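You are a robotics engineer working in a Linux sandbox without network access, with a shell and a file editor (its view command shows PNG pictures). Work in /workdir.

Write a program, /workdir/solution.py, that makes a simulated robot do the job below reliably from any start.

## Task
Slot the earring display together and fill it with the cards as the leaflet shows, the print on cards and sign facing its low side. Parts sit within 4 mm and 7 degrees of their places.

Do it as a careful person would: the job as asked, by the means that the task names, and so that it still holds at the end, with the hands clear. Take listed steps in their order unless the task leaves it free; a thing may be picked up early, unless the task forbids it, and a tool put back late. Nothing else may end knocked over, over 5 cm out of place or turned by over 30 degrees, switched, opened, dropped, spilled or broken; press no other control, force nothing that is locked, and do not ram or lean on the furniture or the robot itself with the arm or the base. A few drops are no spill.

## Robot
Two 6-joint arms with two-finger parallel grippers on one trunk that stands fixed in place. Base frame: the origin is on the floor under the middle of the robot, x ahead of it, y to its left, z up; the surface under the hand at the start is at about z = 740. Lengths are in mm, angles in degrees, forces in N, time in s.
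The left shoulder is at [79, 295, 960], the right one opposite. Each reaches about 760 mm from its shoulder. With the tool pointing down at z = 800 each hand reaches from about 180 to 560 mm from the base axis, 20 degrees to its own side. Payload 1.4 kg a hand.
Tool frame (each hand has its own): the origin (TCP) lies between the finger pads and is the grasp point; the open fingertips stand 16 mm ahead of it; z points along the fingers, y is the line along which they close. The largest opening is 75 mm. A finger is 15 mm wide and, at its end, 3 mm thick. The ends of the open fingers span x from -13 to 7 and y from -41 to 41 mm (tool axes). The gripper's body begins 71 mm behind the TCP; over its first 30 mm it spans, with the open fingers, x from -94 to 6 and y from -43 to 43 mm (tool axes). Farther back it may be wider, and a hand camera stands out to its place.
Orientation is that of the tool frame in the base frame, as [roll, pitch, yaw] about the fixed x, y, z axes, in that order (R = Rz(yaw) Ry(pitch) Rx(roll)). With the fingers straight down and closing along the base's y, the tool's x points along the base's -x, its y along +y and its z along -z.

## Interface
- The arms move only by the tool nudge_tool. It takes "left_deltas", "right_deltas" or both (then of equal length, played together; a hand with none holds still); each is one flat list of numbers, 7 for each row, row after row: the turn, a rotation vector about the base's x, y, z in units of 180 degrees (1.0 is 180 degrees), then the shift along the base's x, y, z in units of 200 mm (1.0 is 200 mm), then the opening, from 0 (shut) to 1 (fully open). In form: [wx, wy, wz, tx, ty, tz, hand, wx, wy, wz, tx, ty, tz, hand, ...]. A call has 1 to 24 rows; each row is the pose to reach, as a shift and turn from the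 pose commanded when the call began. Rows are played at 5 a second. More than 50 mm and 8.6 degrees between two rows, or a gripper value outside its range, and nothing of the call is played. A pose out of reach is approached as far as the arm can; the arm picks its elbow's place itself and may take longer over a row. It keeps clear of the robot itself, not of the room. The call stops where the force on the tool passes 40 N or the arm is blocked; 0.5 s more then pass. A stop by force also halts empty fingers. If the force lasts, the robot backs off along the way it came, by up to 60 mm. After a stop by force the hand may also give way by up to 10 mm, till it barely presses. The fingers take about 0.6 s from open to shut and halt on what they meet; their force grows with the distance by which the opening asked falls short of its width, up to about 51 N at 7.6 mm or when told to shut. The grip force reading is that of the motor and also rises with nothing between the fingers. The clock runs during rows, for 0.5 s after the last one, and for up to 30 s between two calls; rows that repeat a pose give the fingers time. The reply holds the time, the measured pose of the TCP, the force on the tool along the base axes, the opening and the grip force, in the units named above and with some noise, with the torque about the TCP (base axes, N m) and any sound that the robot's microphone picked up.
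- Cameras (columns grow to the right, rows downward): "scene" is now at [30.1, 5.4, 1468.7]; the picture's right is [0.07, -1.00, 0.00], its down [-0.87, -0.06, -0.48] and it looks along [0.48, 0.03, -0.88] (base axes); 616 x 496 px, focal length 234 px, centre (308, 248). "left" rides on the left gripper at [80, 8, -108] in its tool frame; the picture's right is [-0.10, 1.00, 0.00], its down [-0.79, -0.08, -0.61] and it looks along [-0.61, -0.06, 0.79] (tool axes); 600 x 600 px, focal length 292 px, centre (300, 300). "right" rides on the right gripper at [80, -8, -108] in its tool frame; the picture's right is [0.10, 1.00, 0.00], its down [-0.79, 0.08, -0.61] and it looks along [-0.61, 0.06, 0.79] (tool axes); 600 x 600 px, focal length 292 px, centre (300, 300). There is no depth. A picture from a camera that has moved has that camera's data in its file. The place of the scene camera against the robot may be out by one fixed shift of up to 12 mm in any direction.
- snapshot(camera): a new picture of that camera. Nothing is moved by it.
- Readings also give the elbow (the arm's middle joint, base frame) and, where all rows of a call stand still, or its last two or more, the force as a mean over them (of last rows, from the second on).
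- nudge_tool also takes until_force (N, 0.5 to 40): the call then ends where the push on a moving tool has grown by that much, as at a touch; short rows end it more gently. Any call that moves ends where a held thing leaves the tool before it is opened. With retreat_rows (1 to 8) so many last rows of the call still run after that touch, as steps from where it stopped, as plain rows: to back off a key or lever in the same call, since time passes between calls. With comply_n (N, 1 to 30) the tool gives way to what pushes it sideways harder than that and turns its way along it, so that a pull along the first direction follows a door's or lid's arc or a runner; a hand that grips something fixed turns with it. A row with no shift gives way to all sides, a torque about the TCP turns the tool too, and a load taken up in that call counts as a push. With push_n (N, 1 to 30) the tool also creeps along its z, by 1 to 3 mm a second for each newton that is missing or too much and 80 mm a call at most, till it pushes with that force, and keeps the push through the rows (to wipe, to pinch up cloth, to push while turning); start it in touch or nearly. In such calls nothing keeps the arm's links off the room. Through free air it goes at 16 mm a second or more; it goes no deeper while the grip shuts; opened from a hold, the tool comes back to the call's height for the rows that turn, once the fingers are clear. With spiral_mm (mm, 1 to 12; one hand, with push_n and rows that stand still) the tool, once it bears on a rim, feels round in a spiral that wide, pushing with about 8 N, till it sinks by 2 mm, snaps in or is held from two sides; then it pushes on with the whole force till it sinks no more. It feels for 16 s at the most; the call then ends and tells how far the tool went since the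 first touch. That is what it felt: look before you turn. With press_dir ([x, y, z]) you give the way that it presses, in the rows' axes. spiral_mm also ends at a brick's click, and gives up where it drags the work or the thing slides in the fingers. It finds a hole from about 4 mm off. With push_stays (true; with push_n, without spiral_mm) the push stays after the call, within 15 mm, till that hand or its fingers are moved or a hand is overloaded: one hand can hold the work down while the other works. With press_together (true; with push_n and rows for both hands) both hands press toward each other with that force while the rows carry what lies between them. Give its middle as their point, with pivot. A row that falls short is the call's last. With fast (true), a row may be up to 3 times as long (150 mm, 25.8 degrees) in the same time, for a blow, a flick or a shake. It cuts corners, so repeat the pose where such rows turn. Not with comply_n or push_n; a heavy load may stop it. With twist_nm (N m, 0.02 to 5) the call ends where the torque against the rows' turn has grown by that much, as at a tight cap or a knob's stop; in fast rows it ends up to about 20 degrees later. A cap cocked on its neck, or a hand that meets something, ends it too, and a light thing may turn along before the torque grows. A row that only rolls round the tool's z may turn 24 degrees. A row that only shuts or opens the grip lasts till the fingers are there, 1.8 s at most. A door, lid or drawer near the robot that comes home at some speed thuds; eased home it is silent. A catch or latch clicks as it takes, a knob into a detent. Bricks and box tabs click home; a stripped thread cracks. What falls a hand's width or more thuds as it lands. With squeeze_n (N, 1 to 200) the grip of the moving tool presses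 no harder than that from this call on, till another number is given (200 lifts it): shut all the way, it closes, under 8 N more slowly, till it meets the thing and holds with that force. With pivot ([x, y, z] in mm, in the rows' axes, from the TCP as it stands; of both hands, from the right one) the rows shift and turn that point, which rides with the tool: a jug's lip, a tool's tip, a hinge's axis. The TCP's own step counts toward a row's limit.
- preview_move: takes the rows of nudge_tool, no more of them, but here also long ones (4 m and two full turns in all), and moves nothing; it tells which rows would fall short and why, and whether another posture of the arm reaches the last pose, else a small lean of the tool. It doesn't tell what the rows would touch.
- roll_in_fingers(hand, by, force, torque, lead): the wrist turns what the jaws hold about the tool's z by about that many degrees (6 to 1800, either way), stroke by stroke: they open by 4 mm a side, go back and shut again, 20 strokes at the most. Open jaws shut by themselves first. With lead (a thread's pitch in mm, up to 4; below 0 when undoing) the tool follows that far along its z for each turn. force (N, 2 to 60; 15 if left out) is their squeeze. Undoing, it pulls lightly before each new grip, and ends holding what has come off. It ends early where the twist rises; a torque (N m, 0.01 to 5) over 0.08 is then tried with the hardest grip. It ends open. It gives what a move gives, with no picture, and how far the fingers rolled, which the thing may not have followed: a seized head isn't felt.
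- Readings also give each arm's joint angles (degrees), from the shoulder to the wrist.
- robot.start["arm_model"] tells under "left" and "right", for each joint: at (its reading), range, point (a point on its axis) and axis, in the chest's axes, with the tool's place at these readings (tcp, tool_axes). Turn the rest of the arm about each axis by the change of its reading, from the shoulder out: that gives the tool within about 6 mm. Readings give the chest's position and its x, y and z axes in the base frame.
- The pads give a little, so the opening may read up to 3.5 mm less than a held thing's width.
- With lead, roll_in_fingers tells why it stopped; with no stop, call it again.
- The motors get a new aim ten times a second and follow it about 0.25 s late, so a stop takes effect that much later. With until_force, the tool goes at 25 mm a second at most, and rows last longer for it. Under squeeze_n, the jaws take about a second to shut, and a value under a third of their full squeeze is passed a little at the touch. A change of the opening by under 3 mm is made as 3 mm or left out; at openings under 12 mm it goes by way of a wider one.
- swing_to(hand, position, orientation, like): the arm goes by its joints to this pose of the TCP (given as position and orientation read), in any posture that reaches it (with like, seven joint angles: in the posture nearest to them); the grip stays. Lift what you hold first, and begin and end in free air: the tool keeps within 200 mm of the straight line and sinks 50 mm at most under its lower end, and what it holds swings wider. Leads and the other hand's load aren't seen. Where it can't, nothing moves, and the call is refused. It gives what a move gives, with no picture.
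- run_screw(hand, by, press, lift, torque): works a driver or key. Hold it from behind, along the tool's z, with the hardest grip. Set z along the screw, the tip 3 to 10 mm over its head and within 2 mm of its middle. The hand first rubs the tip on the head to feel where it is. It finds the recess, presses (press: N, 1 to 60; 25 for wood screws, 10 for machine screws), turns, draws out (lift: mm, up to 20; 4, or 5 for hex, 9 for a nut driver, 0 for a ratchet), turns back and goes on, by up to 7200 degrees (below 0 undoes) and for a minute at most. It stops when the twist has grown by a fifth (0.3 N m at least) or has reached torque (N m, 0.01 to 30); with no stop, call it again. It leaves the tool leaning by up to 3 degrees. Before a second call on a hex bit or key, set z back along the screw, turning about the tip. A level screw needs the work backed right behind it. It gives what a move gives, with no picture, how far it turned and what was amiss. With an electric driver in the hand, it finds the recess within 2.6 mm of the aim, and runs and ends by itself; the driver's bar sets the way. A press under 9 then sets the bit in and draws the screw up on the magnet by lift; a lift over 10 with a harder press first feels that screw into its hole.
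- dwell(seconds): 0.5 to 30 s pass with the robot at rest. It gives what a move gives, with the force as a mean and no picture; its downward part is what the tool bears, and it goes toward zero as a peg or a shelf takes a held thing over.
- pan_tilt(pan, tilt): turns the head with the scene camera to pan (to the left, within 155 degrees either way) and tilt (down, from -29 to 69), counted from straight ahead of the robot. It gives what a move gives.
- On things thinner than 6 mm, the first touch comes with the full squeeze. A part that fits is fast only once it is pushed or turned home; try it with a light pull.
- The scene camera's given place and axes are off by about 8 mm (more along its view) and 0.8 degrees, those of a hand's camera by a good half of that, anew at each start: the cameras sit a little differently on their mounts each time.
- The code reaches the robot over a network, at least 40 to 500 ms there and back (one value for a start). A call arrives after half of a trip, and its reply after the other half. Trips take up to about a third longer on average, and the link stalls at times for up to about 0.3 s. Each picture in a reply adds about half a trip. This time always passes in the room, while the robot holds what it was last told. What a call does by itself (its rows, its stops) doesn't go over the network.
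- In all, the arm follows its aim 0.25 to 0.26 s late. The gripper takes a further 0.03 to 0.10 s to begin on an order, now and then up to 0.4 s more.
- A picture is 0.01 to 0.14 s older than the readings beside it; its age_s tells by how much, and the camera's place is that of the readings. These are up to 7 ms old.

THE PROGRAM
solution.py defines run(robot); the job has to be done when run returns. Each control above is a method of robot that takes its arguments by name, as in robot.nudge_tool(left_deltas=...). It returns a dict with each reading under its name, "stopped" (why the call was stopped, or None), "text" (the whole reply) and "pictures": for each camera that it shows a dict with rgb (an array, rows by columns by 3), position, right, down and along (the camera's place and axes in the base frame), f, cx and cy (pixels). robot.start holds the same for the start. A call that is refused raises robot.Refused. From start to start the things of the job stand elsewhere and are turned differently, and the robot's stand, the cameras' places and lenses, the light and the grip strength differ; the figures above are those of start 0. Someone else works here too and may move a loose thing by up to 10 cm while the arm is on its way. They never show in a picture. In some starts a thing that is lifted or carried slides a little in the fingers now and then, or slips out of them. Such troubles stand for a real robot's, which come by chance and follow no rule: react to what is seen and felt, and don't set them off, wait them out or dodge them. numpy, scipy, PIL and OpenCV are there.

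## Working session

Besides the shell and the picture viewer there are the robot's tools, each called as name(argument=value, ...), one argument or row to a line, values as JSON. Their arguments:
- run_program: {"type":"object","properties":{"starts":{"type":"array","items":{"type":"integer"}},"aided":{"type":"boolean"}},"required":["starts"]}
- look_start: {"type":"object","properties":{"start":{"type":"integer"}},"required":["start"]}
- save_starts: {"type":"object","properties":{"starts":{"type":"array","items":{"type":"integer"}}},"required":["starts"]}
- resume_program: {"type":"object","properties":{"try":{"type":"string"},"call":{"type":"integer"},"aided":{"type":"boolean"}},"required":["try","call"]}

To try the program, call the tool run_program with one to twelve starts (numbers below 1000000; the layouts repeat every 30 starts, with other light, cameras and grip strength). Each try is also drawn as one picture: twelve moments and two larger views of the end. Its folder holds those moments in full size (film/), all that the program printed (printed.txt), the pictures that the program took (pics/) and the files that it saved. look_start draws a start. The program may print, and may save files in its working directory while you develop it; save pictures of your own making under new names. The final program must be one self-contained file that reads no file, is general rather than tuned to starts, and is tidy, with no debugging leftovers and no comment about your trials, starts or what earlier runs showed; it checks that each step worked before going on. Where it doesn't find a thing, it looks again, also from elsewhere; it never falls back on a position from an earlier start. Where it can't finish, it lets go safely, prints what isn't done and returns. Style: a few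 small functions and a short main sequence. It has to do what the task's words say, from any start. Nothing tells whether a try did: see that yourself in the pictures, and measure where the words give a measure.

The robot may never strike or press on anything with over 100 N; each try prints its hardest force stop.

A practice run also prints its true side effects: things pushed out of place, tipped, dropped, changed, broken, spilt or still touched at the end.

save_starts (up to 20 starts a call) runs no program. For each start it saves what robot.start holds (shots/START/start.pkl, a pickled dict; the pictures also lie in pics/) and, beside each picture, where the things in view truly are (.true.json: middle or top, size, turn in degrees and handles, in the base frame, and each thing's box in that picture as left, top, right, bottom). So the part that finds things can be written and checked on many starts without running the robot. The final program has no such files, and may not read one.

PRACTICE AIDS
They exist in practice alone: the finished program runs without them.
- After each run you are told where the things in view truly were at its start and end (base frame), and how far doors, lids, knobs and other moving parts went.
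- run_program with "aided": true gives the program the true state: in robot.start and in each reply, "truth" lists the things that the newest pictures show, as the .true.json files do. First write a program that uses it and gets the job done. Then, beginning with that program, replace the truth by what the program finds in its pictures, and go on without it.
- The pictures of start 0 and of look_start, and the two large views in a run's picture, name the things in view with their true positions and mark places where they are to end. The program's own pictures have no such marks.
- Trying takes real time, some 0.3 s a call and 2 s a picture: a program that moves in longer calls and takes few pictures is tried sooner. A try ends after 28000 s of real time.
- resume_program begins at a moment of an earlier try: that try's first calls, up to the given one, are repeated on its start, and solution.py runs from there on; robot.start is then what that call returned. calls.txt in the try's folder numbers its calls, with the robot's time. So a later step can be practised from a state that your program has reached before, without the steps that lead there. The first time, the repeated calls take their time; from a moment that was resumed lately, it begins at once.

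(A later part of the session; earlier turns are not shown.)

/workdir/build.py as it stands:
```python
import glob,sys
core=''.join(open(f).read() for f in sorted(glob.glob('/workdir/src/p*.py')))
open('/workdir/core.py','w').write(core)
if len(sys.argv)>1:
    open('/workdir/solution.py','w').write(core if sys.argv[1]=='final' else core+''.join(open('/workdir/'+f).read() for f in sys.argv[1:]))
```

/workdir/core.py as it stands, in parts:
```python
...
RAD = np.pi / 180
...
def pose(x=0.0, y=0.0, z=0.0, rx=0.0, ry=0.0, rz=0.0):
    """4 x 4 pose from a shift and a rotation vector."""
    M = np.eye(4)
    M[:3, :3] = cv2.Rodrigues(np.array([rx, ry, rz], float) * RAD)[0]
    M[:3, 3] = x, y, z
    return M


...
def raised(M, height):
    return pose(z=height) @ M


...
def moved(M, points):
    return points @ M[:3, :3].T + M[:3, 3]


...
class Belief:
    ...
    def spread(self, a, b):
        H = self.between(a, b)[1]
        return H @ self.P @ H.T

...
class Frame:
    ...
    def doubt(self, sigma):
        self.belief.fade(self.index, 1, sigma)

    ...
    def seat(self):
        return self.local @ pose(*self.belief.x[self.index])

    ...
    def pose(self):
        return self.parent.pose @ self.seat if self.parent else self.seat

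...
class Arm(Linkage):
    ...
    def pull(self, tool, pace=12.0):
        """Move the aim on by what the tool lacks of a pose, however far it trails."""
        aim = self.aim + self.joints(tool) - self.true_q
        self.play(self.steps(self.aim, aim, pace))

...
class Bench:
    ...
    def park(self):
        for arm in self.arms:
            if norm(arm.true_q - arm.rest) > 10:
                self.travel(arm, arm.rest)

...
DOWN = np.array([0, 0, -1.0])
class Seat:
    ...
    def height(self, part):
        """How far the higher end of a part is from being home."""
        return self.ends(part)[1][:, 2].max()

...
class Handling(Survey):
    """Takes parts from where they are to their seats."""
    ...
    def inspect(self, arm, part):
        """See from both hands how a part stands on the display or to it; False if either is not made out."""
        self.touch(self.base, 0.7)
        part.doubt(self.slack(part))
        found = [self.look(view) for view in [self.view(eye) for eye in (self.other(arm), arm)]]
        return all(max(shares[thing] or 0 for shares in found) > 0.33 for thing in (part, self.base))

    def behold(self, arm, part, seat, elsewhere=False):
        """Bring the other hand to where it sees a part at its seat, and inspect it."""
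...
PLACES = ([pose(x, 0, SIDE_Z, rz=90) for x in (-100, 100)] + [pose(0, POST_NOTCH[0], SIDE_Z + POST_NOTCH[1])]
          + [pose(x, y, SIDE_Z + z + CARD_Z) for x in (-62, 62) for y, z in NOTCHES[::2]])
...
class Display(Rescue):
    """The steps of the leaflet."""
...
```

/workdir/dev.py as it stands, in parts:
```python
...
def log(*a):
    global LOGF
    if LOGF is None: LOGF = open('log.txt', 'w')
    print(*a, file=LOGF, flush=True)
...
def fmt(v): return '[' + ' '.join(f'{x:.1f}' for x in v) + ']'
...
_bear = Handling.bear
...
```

View /workdir/v/a.png

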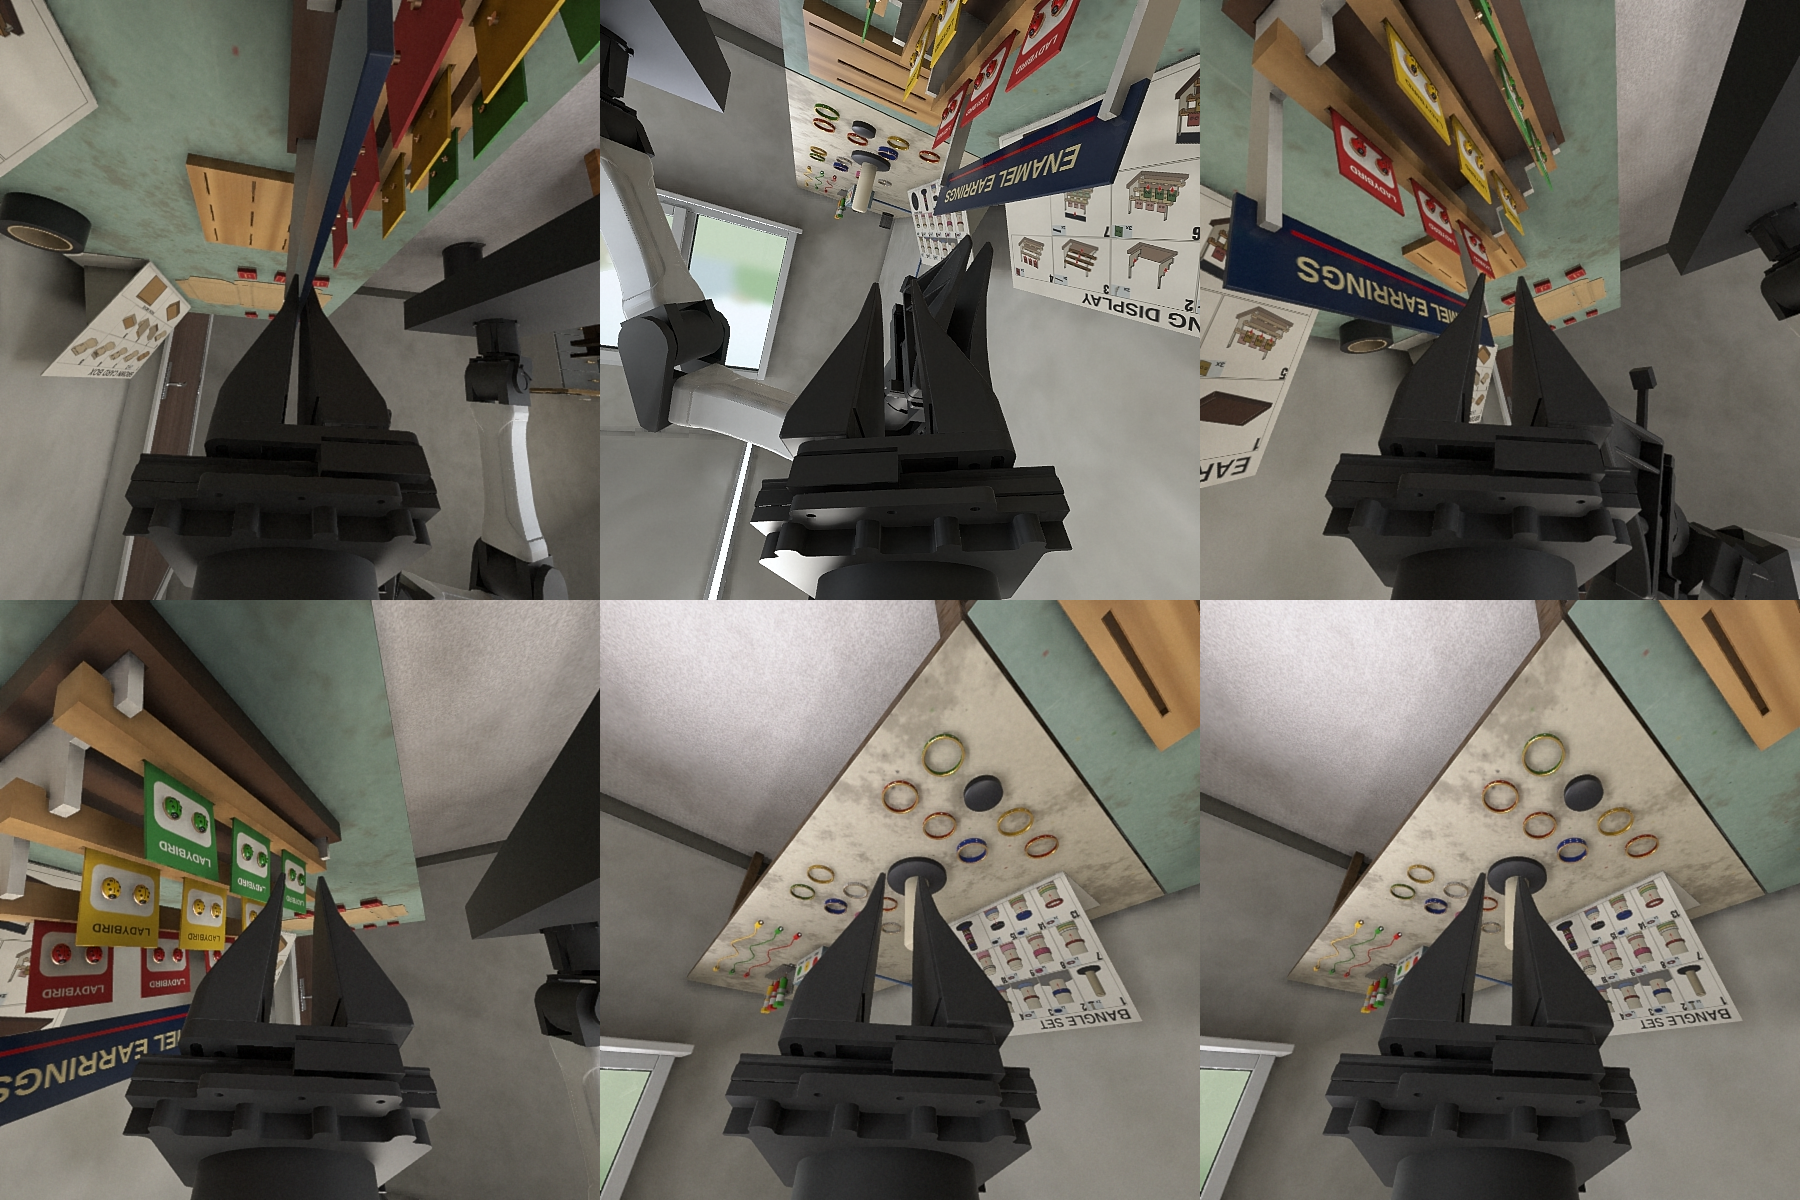

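```bash
cd /workdir
cat > e9.py <<'E'
Display.set_cards = lambda s, colour: None
Display.check = lambda s: survey_leans(s)
Display.undone = lambda s: []
def leans(s):
    B = inv(s.base.pose)
    sd = [np.sqrt(s.belief.spread(s.base, x)[3, 3]) for x in s.sides]
    return f"leans{fmt([(B @ x.pose)[0, 2] / RAD for x in s.sides])} sd{fmt(sd)} sign{fmt((B @ s.sign.pose)[:3, 3] - PLACES[2][:3, 3])} slide{slid(s):.1f} railx{fmt([(B @ r.pose)[0, 3] for r in s.rails])} railh{fmt([s.seats[r].height(r) for r in s.rails])}"
def slid(s): return 100 - moved(inv(s.sides[1].pose), s.sign.pose[:3, 3])[1] + 0.0
def shake(s):
    for side in s.sides: side.doubt((0, 0, 0, 1, 0, 0))
    for rail in s.rails: rail.doubt((1, 0, 0, 0, 0, 0))
def survey_leans(s):
    for arm in s.arms:
        for side in s.sides:
            shake(s); s.behold(arm, side, s.seats[side], elsewhere=True); log('  SURVEY', leans(s))
        s.park()
_centre = Handling.centre
def centre(s, arm, seat):
    s.curseat = seat
    log('  L0', leans(s)); shake(s); s.behold(arm, s.sides[1], s.seats[s.sides[1]], elsewhere=True); log('  L1', leans(s))
    for down, lats in ((1, (0.7, 1.4, 2.1, 2.8, 3.5)), (12, (1.5, 2.2, 2.9, 3.6, 4.3, 5.0, 5.7))):
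        s0 = slid(s)
        for lat in lats:
            th = (inv(s.base.pose) @ s.sides[1].pose)[0, 2] / RAD
            if th > 0.2 or abs(slid(s) - s0) > 2.5 or (inv(s.base.pose) @ s.sign.pose)[0, 3] > 4.5: break
            shake(s); p = arm.pose[:3, 3]
            _bear(s, arm, s.sign, [(p, down * DOWN), (p, lat * s.base.pose[:3, 0])])
            log(f'  PUSH {down} {lat}', leans(s))
        for _ in range(6):
            off = (inv(s.base.pose) @ s.sign.pose)[0, 3]
            if abs(off) < 1.0: break
            shake(s); arm.pull(pose(*-off * seat.pose[:3, 0]) @ raised(arm.pose, -0.5), pace=3); s.inspect(arm, s.sign); log('  PULL', leans(s))
Handling.centre = centre
_ss = Display.set_sign
def ss(s): survey_leans(s); _ss(s)
Display.set_sign = ss
E
printf 'STOP=99\nSAVE=False\n' > opt.py; python3 build.py dev.py opt.py e9.py; python3 -c "import solution" && python3 - <<'E'
from core import *
print(moved(inv(PLACES[1]),PLACES[2][:3,3]))
E
rm -rf runs/049_*/pics
```

```text
[ 62. 100. 162.]
```

```bash
cd /workdir && ls && cat opt.py && cat e9.py && wc -l src/*.py final_049.py solution.py
```

```text
a1.py
a2.py
a3.py
a4.py
a5.py
anch.py
build.py
cast.py
cast2.py
chk.py
ck02.z
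ck03.z
ck04.z
ck05.z
ck06.z
ck07.z
ck09.z
ck10.z
core.py
crop.py
dbg.py
dev.py
devcore.py
dm.py
dn.py
dw.py
e1.py
e2.py
e3.py
e4.py
e5.py
e6.py
e7.py
e8.py
e9.py
ed.py
exp1.py
f1.py
f2.py
fake.py
falls.py
feas.py
feas2.py
ff.py
fin.py
fin2.py
fin3.py
final_043.py
final_049.py
fk.py
free508.png
hm.py
keep139
kin.py
lib0.py
lk.py
log.txt
lv.py
m1.py
m2.py
meas.py
measure.py
mk.sh
mk_t.py
mont.py
o4.py
o5.py
opt.py
pics
q.py
rk.py
rl.sh
runs
s1.py
s1.txt
s2.txt
shots
sl.py
sm.py
solution.py
sr.py
src
src_022
src_023
src_026
src_029
src_034
src_035
src_037
src_039
src_040
src_041
src_042
src_043
src_045
src_048
src_049
st.py
start0
sub.py
t.txt
t043.txt
t049.txt
t1.py
t13.py
t148.py
t2.py
t3.py
t4.py
t5.py
t508.py
tr.py
un.py
v
vis0.py
which.py
x.py
zz.py
STOP=99
SAVE=False
Display.set_cards = lambda s, colour: None
Display.check = lambda s: survey_leans(s)
Display.undone = lambda s: []
def leans(s):
    B = inv(s.base.pose)
    sd = [np.sqrt(s.belief.spread(s.base, x)[3, 3]) for x in s.sides]
    return f"leans{fmt([(B @ x.pose)[0, 2] / RAD for x in s.sides])} sd{fmt(sd)} sign{fmt((B @ s.sign.pose)[:3, 3] - PLACES[2][:3, 3])} slide{slid(s):.1f} railx{fmt([(B @ r.pose)[0, 3] for r in s.rails])} railh{fmt([s.seats[r].height(r) for r in s.rails])}"
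def slid(s): return 100 - moved(inv(s.sides[1].pose), s.sign.pose[:3, 3])[1] + 0.0
def shake(s):
    for side in s.sides: side.doubt((0, 0, 0, 1, 0, 0))
    for rail in s.rails: rail.doubt((1, 0, 0, 0, 0, 0))
def survey_leans(s):
    for arm in s.arms:
        for side in s.sides:
            shake(s); s.behold(arm, side, s.seats[side], elsewhere=True); log('  SURVEY', leans(s))
        s.park()
_centre = Handling.centre
def centre(s, arm, seat):
    s.curseat = seat
    log('  L0', leans(s)); shake(s); s.behold(arm, s.sides[1], s.seats[s.sides[1]], elsewhere=True); log('  L1', leans(s))
    for down, lats in ((1, (0.7, 1.4, 2.1, 2.8, 3.5)), (12, (1.5, 2.2, 2.9, 3.6, 4.3, 5.0, 5.7))):
        s0 = slid(s)
        for lat in lats:
            th = (inv(s.base.pose) @ s.sides[1].pose)[0, 2] / RAD
            if th > 0.2 or abs(slid(s) - s0) > 2.5 or (inv(s.base.pose) @ s.sign.pose)[0, 3] > 4.5: break
            shake(s); p = arm.pose[:3, 3]
            _bear(s, arm, s.sign, [(p, down * DOWN), (p, lat * s.base.pose[:3, 0])])
            log(f'  PUSH {down} {lat}', leans(s))
        for _ in range(6):
            off = (inv(s.base.pose) @ s.sign.pose)[0, 3]
            if abs(off) < 1.0: break
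            shake(s); arm.pull(pose(*-off * seat.pose[:3, 0]) @ raised(arm.pose, -0.5), pace=3); s.inspect(arm, s.sign); log('  PULL', leans(s))
Handling.centre = centre
_ss = Display.set_sign
def ss(s): survey_leans(s); _ss(s)
Display.set_sign = ss
   222 src/p1_geometry.py
   215 src/p2_belief.py
   376 src/p3_vision.py
   140 src/p4_arm.py
   226 src/p5_bench.py
   127 src/p6_survey.py
   480 src/p7_handling.py
   333 src/p8_rescue.py
   406 src/p9_job.py
  2525 final_049.py
  2752 solution.py
  7802 total
```

```bash
cd /workdir && cat src/p7*.py
```

```text
# ---------------------------------------------------------------- taking and setting in parts

def grips(spots, tilts, frames=(np.eye(4),)):
    """Tool poses on a board's faces, tilted in its plane, each with how unhandy it is."""
    return [(cost + abs(tilt) / 20 + abs(frame[2, 1]) * 5, frame @ pose(x, 0, z, rz=flip) @ pose(ry=180 - tilt * np.cos(flip * RAD)))
            for frame in frames for x, z, cost in spots for tilt in tilts for flip in (0, 180)]


# how a part is held: the grips; the fingers' gap, open and shut; their force; how far they bear down on what it lies on
Handle = namedtuple("Handle", "grips opening width force sink", defaults=(200, 0))
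HANDLES = {
    SIDE: Handle(grips([(22, 88, 0), (25, 95, 0.5), (15, 82, 0.5), (32, 86, 0.5)], (25, 32, 39, 46, 53))
                 + grips([(62, 168, 9), (-8, 58, 9), (-52, 31, 9)], (0, -20, 20, -40, 40)), 20, 6),
    RAIL: Handle(grips([(x, z, abs(x) / 25 + z - 20) for x in (0, -30, 30, -60, 60) for z in (20, 23)],
                       (0, -15, 15, -28, 28, -40, 40))
                 + grips([(x, 13, 7 + abs(x) / 25) for x in (0, -50, 50)], (0, -25, 25),
                         [pose(z=7.5 + abs(lean) / 6, rx=lean) for lean in (-27, -20, -12, 12, 20, 27)]), 32, 18),
    CARD: Handle(grips([(0, 59, 0)], (0, -10, 10, -20, 20, -30, 30, -38, 38)), 16, 1.5),
    SIGN: Handle(grips([(x, 42, abs(x) / 25) for x in (0, -25, 25, -50, 50)], (0, -12, 12, -24, 24, -36, 36, -48, 48)), 16, 3),
    BASE: Handle(grips([(x, 29, abs(x) / 40) for x in (0, -40, 40)], (0, -20, 20, -35, 35),
                       [pose(112, rz=90), pose(-112, rz=-90)]), 22, 12.5)}
Plan = namedtuple("Plan", "arm grip cost spare goal merit", defaults=(None, 0))
# how a part goes in: how deep, with what force; and along and across its slot, the play and the height of the rim
Joint = namedtuple("Joint", "depth force play rims")
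JOINTS = {SIDE: Joint(14.5, 11, (0.9, 0.8), (14.5, 14.5)), RAIL: Joint(10.5, 7, (1.5, 0.8), (4, 7)),
          CARD: Joint(10, 5, (0.9, 0.9), (10, 10)), SIGN: Joint(14, 5, (12, 0.8), (14, 14))}
# where to try a part next that has not gone in, along and across its slot
NUDGES = [(0, 0), (0, 0), (0, 0.8), (0, -0.8), (1.0, 0), (-1.0, 0)]
DOWN = np.array([0, 0, -1.0])


class Seat:
    """Where a part of some shape belongs: on one thing or across two."""

    def __init__(self, shape, bearers, place):
        self.shape, self.bearers, self.place, self.mends = shape, bearers, place, 0
        self.depth, self.force, self.play, self.rims = map(np.array, JOINTS[shape])
        self.parent = bearers[0] if len(bearers) == 1 else bearers[0].parent
        self.anchors = list({self.parent.bearer, *bearers})
        self.span = min(shape.size[0] / 2, 100)

    @property
    def pose(self):
        if len(self.bearers) == 1:
            return self.parent.pose @ self.place
        a, b = ((side.pose @ self.place)[:3, 3] for side in self.bearers)
        along = unit(b - a)
        across = unit(np.cross(self.parent.pose[:3, 2], along))
        middle = (a + b) / 2
        if self.shape is SIGN:
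            middle = middle - along * moved(inv(self.parent.pose), middle)[0] / 2
        return np.r_[np.c_[along, across, np.cross(along, across), middle], [(0, 0, 0, 1)]]

    def goals(self):
        return [self.pose @ pose(rz=turn) for turn in ((0, 180) if self.shape is RAIL else (0,))]

    def offset(self, part):
        return unpose(inv(self.pose) @ part.pose)

    def ends(self, part):
        """The two ends of a part's foot, and how far each is off its place, in the seat's axes."""
        feet = np.array([(-self.span, 0, 0), (self.span, 0, 0)])
        ends, places = moved(part.pose, feet), moved(self.pose, feet)
        if self.shape is RAIL:
            places = np.array([(side.pose @ self.place)[:3, 3] for side in self.bearers])
        return ends, (ends - places) @ self.pose[:3, :3]

    def height(self, part):
        """How far the higher end of a part is from being home."""
        return self.ends(part)[1][:, 2].max()

    def entered(self, part):
        """Is a part in its slot, if perhaps not quite home?"""
        return abs(self.height(part)) < (4.4 if self.shape in (RAIL, SIGN) else 2.2) and abs(self.offset(part)[1]) < 4

    def holds(self, part):
        """Does a part sit right? An end that pressing does not keep down may stand a little higher."""
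        high = min(2.2 + 0.7 * self.mends, 4.4)
        return abs(self.height(part)) < high and (abs(self.offset(part)) < (2.8, 2.5, 2.8, 6, 3, 3)).all()

    def easing(self, part, play, force):
        """Light pushes that slide the ends of a part off the rims that they are caught on; none if they are not."""
        ends, offs = self.ends(part)
        caught = (offs[:, 2:] > self.rims - 2) & (abs(offs[:, :2]) > play * self.play)
        if not caught.any():
            return []
        worst = np.argmax(abs(offs[:, 0]) * caught[:, 0])
        shares = caught / np.maximum(caught.sum(0), 1)
        shares[:, 0] = caught[:, 0] & (np.arange(2) == worst)
        sideways = -force * (np.sign(offs[:, :2]) * shares) @ self.pose[:3, :2].T
        return [(ends[caught.any(1)].mean(0), 2.5 * DOWN), *zip(ends, sideways)]


def reach(arm, tool):
    """How many degrees the joints have to spare at a tool pose and a little over it."""
    spare = arm.leeway(arm.joints(tool))
    return spare if spare < 0 else min(spare, arm.leeway(arm.joints(raised(tool, 28))), 12)


def settled(grip):
    """A grip once it has shut: leaning fingers roll a part square to themselves."""
    face = grip[abs(grip[:3, 1]).argmax(), :3]
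    axis = np.array([face[2], 0, -face[0]]) * np.sign(face[1])
    return grip @ pose(0, 0, 13.5, *unit(axis) * np.arcsin(norm(axis)) / RAD) @ pose(z=-13.5)


def upside(part):
    """Points all over what faces up of a part."""
    points, areas = skin(part.shape.solids)
    return moved(part.pose, points[unit(areas) @ part.pose[2, :3] > 0.55])


def steadiness(plan, tool, least=0):
    """How good a plan is at a tool pose; a stretched arm is not steady, and its elbow needs a least bend."""
    spare, elbow = min(plan.spare, reach(plan.arm, tool)), plan.arm.joints(tool)[2]
    return spare / 2 - plan.cost - max(66 - elbow, 0) / 8 if spare >= 0.5 and elbow > least else -99


def aimed(plan, goal):
    """A plan carried on to a goal."""
    return plan._replace(goal=goal, merit=steadiness(plan, goal @ settled(plan.grip), 39))


class Handling(Survey):
    """Takes parts from where they are to their seats."""

    def __init__(self, robot):
        super().__init__(robot)
        for part in [self.base, self.sign] + self.sides + self.rails + self.cards:
            part.handle = HANDLES[part.shape]
        self.misses = []

    def stance(self, part):
        """The pose by which a part is taken; one that stands in its place rights itself in the fingers."""
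        return part.pose if part.parent is self.floor else level(part.pose)

    def takings(self, part, shift=np.eye(4)):
        """The arms and grips that reach a part, or would after a shift; those that have just missed count as unhandy."""
        if part.parent in self.arms:
            return [Plan(part.parent, inv(part.seat), 0, 12)]
        plans = [Plan(arm, grip, cost + 3 * sum(grip is miss for _, miss in self.misses), reach(arm, shift @ self.stance(part) @ grip))
                 for arm in self.arms if not arm.held for cost, grip in part.handle.grips]
        return [plan for plan in plans if plan.spare > 0.5]

    def bare_way(self, arm, part, place, tool):
        """The way of the open hand from a part at a place out to free air, and the room on it."""
        solids = moved(place, part.shape.solids) if part is not self.base else NOTHING
        clear = self.clearance(arm, [part], solids, alone=True)
        return self.way_out(arm, clear, tool, jaws(part.handle.opening))

    def laden_way(self, arm, part, place, tool):
        """The way of the hand with a part from over a place out to free air, and the room on it.

        A fallen part may rub along what it leans on.
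        """
        solids = part.shape.solids - 0.04 * (part.parent is self.floor) * (part.shape.solids - part.shape.solids.mean((0, 1)))
        hand = np.concatenate([jaws(part.handle.width), moved(inv(tool) @ place, solids)])
        return self.way_out(arm, self.clearance(arm, [part], alone=True), tool, hand, 20)

    def roomiest(self, part, plans):
        """The best of some plans, counting the room for the hand at both ends, with and without the part; or None."""
        here, others, best = self.stance(part), self.solids(part), None
        between = np.array([block((-8, 6), (-part.handle.opening / 2, part.handle.opening / 2), (-10, 15))])
        for plan in sorted((plan for plan in plans if plan.merit > -99), key=lambda plan: -plan.merit):
            room, need, ends = 8, max(best.merit - plan.merit, 0) if best else 0, []
            if plan.goal is not None:
                ends.append((plan.goal, plan.goal @ settled(plan.grip)))
            if part.parent not in self.arms:
                ends.append((here, here @ plan.grip))
                room *= room > need and gap(moved(here @ plan.grip, between), others) > -1.5
            for way in (self.bare_way, self.laden_way)[:1 if plan.goal is None and part in self.seats else 2]:
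                for place, tool in ends:
                    if room > need:
                        room = min(room, way(plan.arm, part, place, tool)[1])
            if room > need:
                best = plan._replace(merit=plan.merit + room)
        return best

    def plan(self, part, goals, takings=None):
        """The best way of holding a part on its way to one of these poses, or None."""
        return self.roomiest(part, [aimed(plan, goal) for plan in takings or self.takings(part) for goal in goals])

    def hold(self, part, near):
        """The best way of holding a part where it is, near a point, and squarely if it is in its seat; or None."""
        tools = [(plan, self.stance(part) @ plan.grip) for plan in self.takings(part) if part not in self.seats or abs(plan.grip[2, 1]) < 0.01]
        return self.roomiest(part, [plan._replace(merit=steadiness(plan, tool) - norm(tool[:2, 3] - near[:2]) / 8) for plan, tool in tools])

    def merit(self, part, seat):
        plan = self.plan(part, seat.goals())
        return plan.merit if plan else -99

    def withdraw(self, arm, part):
        """Open the fingers and take them away from a part."""
        arm.grip(part.handle.opening)
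        way = self.bare_way(arm, part, part.pose, arm.pose)[0]
        arm.follow(way[1:] if way else [arm.joints(raised(arm.pose, height)) for height in (10, 25, 40)], pace=16)
        arm.claim = NOTHING

    def pinch(self, arm, part, place, grip, over):
        """From a shift over a part's place, put the fingers round it and shut them; False if it is not between them."""
        handle, goal = part.handle, raised(place, -part.handle.sink) @ grip
        arm.hover(pose(*over) @ place, grip, (1.5, 1.0, 2.5, 1, 1, 1), up=over)
        arm.pull(goal)
        if (arm.pose - place @ grip)[:3, 3] @ unit(over) > (0 if handle.sink else 1.5):
            arm.pull(goal)
        off = unpose(inv(arm.pose) @ part.pose @ grip) * (1, 0, 1, 0, 1, 0)
        try:
            arm.grip(0, handle.force)
        except Stopped:  # the other hand may lose the part to this one
            arm.grip(0, handle.force)
        self.touch(part.bearer, 4)
        if not max(handle.width - 2.5, SHUT) < arm.opening < handle.width * 1.04 + 0.5:
            return False
        part.put(arm, pose(*off) @ inv(settled(grip)), (1.3 + 8 * abs(grip[2, 1])) * PINCHED)
        arm.held, arm.empty, self.misses = part, max(handle.width - 4, SHUT), []
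        return True

    def close_on(self, part, plan):
        """Go to a part and take hold of it; False if it is not there."""
        arm, grip, bearer = plan.arm, plan.grip, part.bearer
        self.misses.append((part.handle, grip))
        way = self.bare_way(arm, part, self.stance(part), self.stance(part) @ grip)[0]
        if way is None:
            return False
        arm.grip(part.handle.opening)
        self.travel(arm, way[-1], way)
        if not self.confirm(arm, bearer):
            return False
        way = self.bare_way(arm, part, self.stance(part), self.stance(part) @ grip)[0] or way
        if len(way) > 4:
            arm.follow(way[:2:-1], pace=16)
            if not self.confirm(arm, bearer):
                return False
        place = pose(*0.6 * ((part.pose - self.stance(part)) @ grip)[:3, 3]) @ self.stance(part)
        if not self.pinch(arm, part, place, grip, (arm.tool(way[2]) - arm.tool(way[0]))[:3, 3]):
            self.withdraw(arm, part)
        return arm.held is part

    def lift(self, arm, part):
        rise = [arm.joints(raised(arm.pose, height)) for height in (4, 10, 25, 45)]
        arm.follow(rise[:2] + (self.laden_way(arm, part, part.pose, arm.pose)[0] or rise[2:]), pace=12)

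    def take(self, part, goals):
        """Lift a part so that it can go to one of these poses; gives the arm and that pose."""
        for _ in range(4):
            plan = self.plan(part, goals())
            if plan is None:
                raise Trouble(f"the {part.name} is out of reach")
            arm = plan.arm
            if not arm.held and self.close_on(part, plan):
                self.seats.pop(part, None)
                self.lift(arm, part)
            if arm.held:
                return arm, plan.goal
        if part.parent is not self.table:
            self.misses = []
            self.drop(part)
        raise Trouble(f"the {part.name} could not be taken")

    def carry(self, arm, part, goal):
        """Bring a held part to the free air by a pose; gives the way on from there."""
        tool = goal @ inv(part.seat)
        way = self.laden_way(arm, part, goal, tool)[0] or [arm.joints(raised(tool, rise)) for rise in (20, 26)]
        if arm.leeway(way[1]) < -2:
            raise Trouble(f"the place of the {part.name} is out of reach")
        self.travel(arm, way[-1], way)
        arm.claim = arm.body(way[0], arm.hand)
        part.doubt(3 * PINCHED)
        return way[:0:-1]

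    def release(self, arm, part, parent):
        arm.relax()
        if parent is self.table:
            part.put(parent, self.lying(part.pose), ROUGH)
        else:
            part.put(parent, inv(parent.pose) @ part.pose, 1.5 * SLOTTED[part.shape])
        arm.held = None
        self.withdraw(arm, part)

    def inspect(self, arm, part):
        """See from both hands how a part stands on the display or to it; False if either is not made out."""
        self.touch(self.base, 0.7)
        part.doubt(self.slack(part))
        found = [self.look(view) for view in [self.view(eye) for eye in (self.other(arm), arm)]]
        return all(max(shares[thing] or 0 for shares in found) > 0.33 for thing in (part, self.base))

    def behold(self, arm, part, seat, elsewhere=False):
        """Bring the other hand to where it sees a part at its seat, and inspect it."""
        eye = self.other(arm)
        for bearer in seat.bearers:
            if elsewhere and bearer in self.seats:
                bearer.doubt(HEAVED)
        for attempt in range(4):
            self.watch(eye, part, seat.anchors, elsewhere or attempt > 0)
            if self.inspect(arm, part):
                return
            part.doubt(5 * self.slack(part))
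            before = self.base.pose
            if self.locate(self.view(eye), self.base) and norm((self.base.pose - before)[:3, 3]) > 10:
                raise Trouble("the display has been moved")
        if part.shape in (CARD, SIGN) and part is not arm.held:
            self.drop(part)
        raise Trouble(f"the {part.name} cannot be made out")

    def bear(self, arm, part, pushes, sink=0.0):
        """Push on a part, ease off, and see what came of it."""
        with contextlib.suppress(Stopped):
            arm.press(*pushes, sink=sink)
        arm.press((arm.pose[:3, 3], DOWN))
        self.inspect(arm, part)

    def press_home(self, arm, part, seat, point):
        """Ease a part into its slot and press on a point of it, ever harder, until it is seen to be home."""
        eases, presses, play = [1.5, 2.7, 3.9, 3.9], [1, 1.7, 2.3, 2.3], 1
        while presses and abs(seat.ends(part)[1][:, 1]).max() < 6 and abs(seat.offset(part)[0]) < 6:
            if eases and seat.easing(part, play, 0):
                self.bear(arm, part, seat.easing(part, play, eases.pop(0)))
            elif seat.easing(part, 1.3, 0) or (play < 1 and seat.offset(part)[2] > seat.depth - 2):
                break
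            else:
                pushes = self.steadying(part, seat) + [(point, seat.force * presses.pop(0) * DOWN)]
                self.bear(arm, part, pushes, sink=max(seat.offset(part)[2], 0))
                play = 0.5
                if seat.height(part) < 1.6:
                    break

    def lean(self):
        """How far the two sides lean along the base, on average."""
        return np.mean([(inv(self.base.pose) @ side.pose)[0, 2] for side in self.sides]) / RAD

    def steadying(self, part, seat):
        """The push along a rail that keeps the sides from leaning towards its high end as that is pressed down."""
        heights = seat.ends(part)[1][:, 2]
        if part.shape is not RAIL or np.ptp(heights) < 1.5 or heights.min() > 1.5:
            return []
        high = np.sign(heights[1] - heights[0])
        force = min(250 / (part.pose - self.base.pose)[2, 3] * np.clip(1 + high * self.lean() / 0.8, 0, 1.3), 4.8)
        return [(part.pose[:3, 3], 2 * DOWN - high * force * self.base.pose[:3, 0])]

    def square(self, arm, rail):
        """Push the sides upright by the held top rail, keeping it down meanwhile."""
        for attempt in range(5):
            lean, point = self.lean(), rail.pose[:3, 3]
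            if abs(lean) < 0.5:
                return
            for side in self.sides:
                side.doubt((0, 0, 0, 1, 0, 0))
            force = min(3 + 2 * abs(lean) + 1.3 * attempt, 10)
            self.bear(arm, rail, [(point, 14 * DOWN), (point, -np.sign(lean) * force * self.base.pose[:3, 0])])

    def centre(self, arm, seat):
        """Slide the held sign along its notches to the middle."""
        for _ in range(6):
            off = seat.offset(self.sign)[0]
            if abs(off) < 1.2:
                return
            arm.pull(pose(*-off * seat.pose[:3, 0]) @ raised(arm.pose, -0.5), pace=3)
            self.inspect(arm, self.sign)

    def lift_out(self, arm, part, seat):
        arm.relax()
        arm.follow([arm.joints(raised(arm.pose, rise)) for rise in np.linspace(2, seat.depth + 14 - seat.offset(part)[2], 5)], pace=10)
        part.doubt(3 * PINCHED)

    def insert(self, arm, part, seat):
        """Lower a held part at its seat until it goes in, and press it home."""
        for attempt, nudge in enumerate(NUDGES):
            self.behold(arm, part, seat, elsewhere=attempt > 0)
            if any(bearer in self.seats and self.seats[bearer].height(bearer) > 4.4 for bearer in seat.bearers):
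                raise Trouble(f"what is to bear the {part.name} has come loose")
            arm.hover(raised(seat.pose, seat.depth + 6), inv(part.seat), 3)
            self.inspect(arm, part)
            aim = seat.pose @ pose(*nudge)
            arm.hover(raised(aim, seat.depth + 4.5), inv(part.seat), (0.7, 0.6, 3, 1.0, 0.6, 1.5), seat.span)
            arm.pull(raised(aim, seat.depth - 8) @ inv(part.seat), pace=3)
            self.inspect(arm, part)
            self.press_home(arm, part, seat, part.pose[:3, 3])
            if seat.entered(part):
                return
            self.lift_out(arm, part, seat)
        raise Trouble(f"the {part.name} does not go in")

    def fit_in(self, part, seat):
        """Take a part to its seat, anew if it has slid in the fingers on the way, and set it in."""
        for _ in range(3):
            arm, goal = self.take(part, seat.goals)
            if goal[:3, 0] @ seat.pose[:3, 0] < 0:
                part.turn(pose(rz=180))
            way, grip = self.carry(arm, part, seat.pose), part.seat
            if not self.inspect(arm, part):
                self.behold(arm, part, seat)
            if (abs(unpose(inv(part.seat) @ grip)) < 5).all():
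                break
        arm.follow(way, pace=16)
        self.insert(arm, part, seat)
        self.seats[part] = seat
        self.leave(arm, part)
        self.mend()

    def leave(self, arm, part):
        """Let go of a part that has been set in."""
        if part is self.rails[0]:
            self.square(arm, part)
        if part is self.sign:
            self.centre(arm, self.seats[part])
        self.release(arm, part, self.seats[part].parent)
        if not self.inspect(arm, part):
            self.behold(arm, part, self.seats[part])

    def fingertip(self, part, strokes):
        """For the first stroke on a part that shut fingers can follow: the arm, its tool poses, and its way out from the first."""
        clears = {arm: self.clearance(arm, [part], alone=True) for arm in self.arms if not arm.held}
        for stroke in strokes:
            options = []
            for yaw, tilt, roll in self.random.uniform((-180, 0, -180), (180, 55, 180), (60, 3)):
                turn = pose(rz=yaw) @ pose(ry=180 - tilt) @ pose(rz=roll)
                tip = min(moved(turn, jaws(0)).reshape(-1, 3), key=lambda corner: corner[2])
                tools = [pose(*point - tip) @ turn for point in stroke]
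                for arm, clear in clears.items():
                    spare = min(reach(arm, tools[0]), reach(arm, tools[-1]))
                    if spare > 3 and (room := min(min(clear(arm.joints(raised(tool, 4)), jaws(0)) for tool in tools), 6)) > 1.5:
                        options.append((spare / 2 + room - tilt / 20, arm, tools))
            for _, arm, tools in sorted(options, key=lambda option: -option[0])[:3]:
                ways = [self.way_out(arm, clears[arm], tool, jaws(0), 8)[0] for tool in (tools[0], tools[-1])]
                if all(ways):
                    return arm, tools, ways
        raise Trouble(f"the {part.name} is out of reach")

    def tamp(self, part, seat, high):
        """Press a part home with shut fingers, on its top near a point."""
        arm, (tool,), (way, _) = self.fingertip(part, [[top] for top in sorted(upside(part), key=lambda top: norm((top - high)[:2]))[:25]])
        arm.grip(0)
        self.travel(arm, way[-1], way)
        before = part.pose
        self.behold(arm, part, seat)
        tool = part.pose @ inv(before) @ tool
        arm.follow(way[::-1], pace=12)
        arm.hover(raised(tool, 5), np.eye(4), 1.5)
        arm.pull(tool, pace=3)
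        for share in (1, 1.7, 2.3):
            if seat.height(part) > 1.6:
                self.bear(arm, part, [(tool[:3, 3] + 16 * tool[:3, 2], share * seat.force * DOWN)], sink=seat.height(part))
        arm.relax()
        arm.follow(way, pace=12)

    def reseat(self, part):
        """Press a part home again, by itself or by what stands on it; or else take it out and set it in anew."""
        seat, load = self.seats[part], [other for other in self.seats if part in self.seats[other].bearers]
        high = moved(part.pose, np.clip(-100 * seat.offset(part)[4], -seat.span, seat.span) * np.eye(3)[0])
        plans = [(plan.merit + other.shape.size[1] ** 0.5, other, plan)
                 for other in [part] + load if (plan := self.hold(other, high)) and plan.merit > -6]
        if not plans:
            seat.mends += 1
            return self.tamp(part, seat, high)
        _, handle, plan = max(plans, key=lambda p: p[0])
        if self.close_on(handle, plan):
            arm = plan.arm
            self.behold(arm, part, seat)
            if seat.height(part) > 1.6:
                self.press_home(arm, part, seat, arm.pose[:3, 3])
            seat.mends += 1
            if not (load or seat.holds(part) or part.shape in (RAIL, SIGN) and seat.entered(part)):
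                del self.seats[part]
                self.lift_out(arm, part, seat)
                self.insert(arm, part, seat)
                self.seats[part] = seat
            self.leave(arm, handle)

    def mend(self):
        """See to it that all parts that have been set in sit right."""
        for _ in range(6):
            faulty = [part for part, seat in self.seats.items() if not seat.holds(part)]
            if not faulty:
                return
            self.behold(self.right, faulty[0], self.seats[faulty[0]], elsewhere=True)
            if not self.seats[faulty[0]].holds(faulty[0]):
                self.reseat(faulty[0])
        raise Trouble(f"the {faulty[0].name} does not sit right")
```

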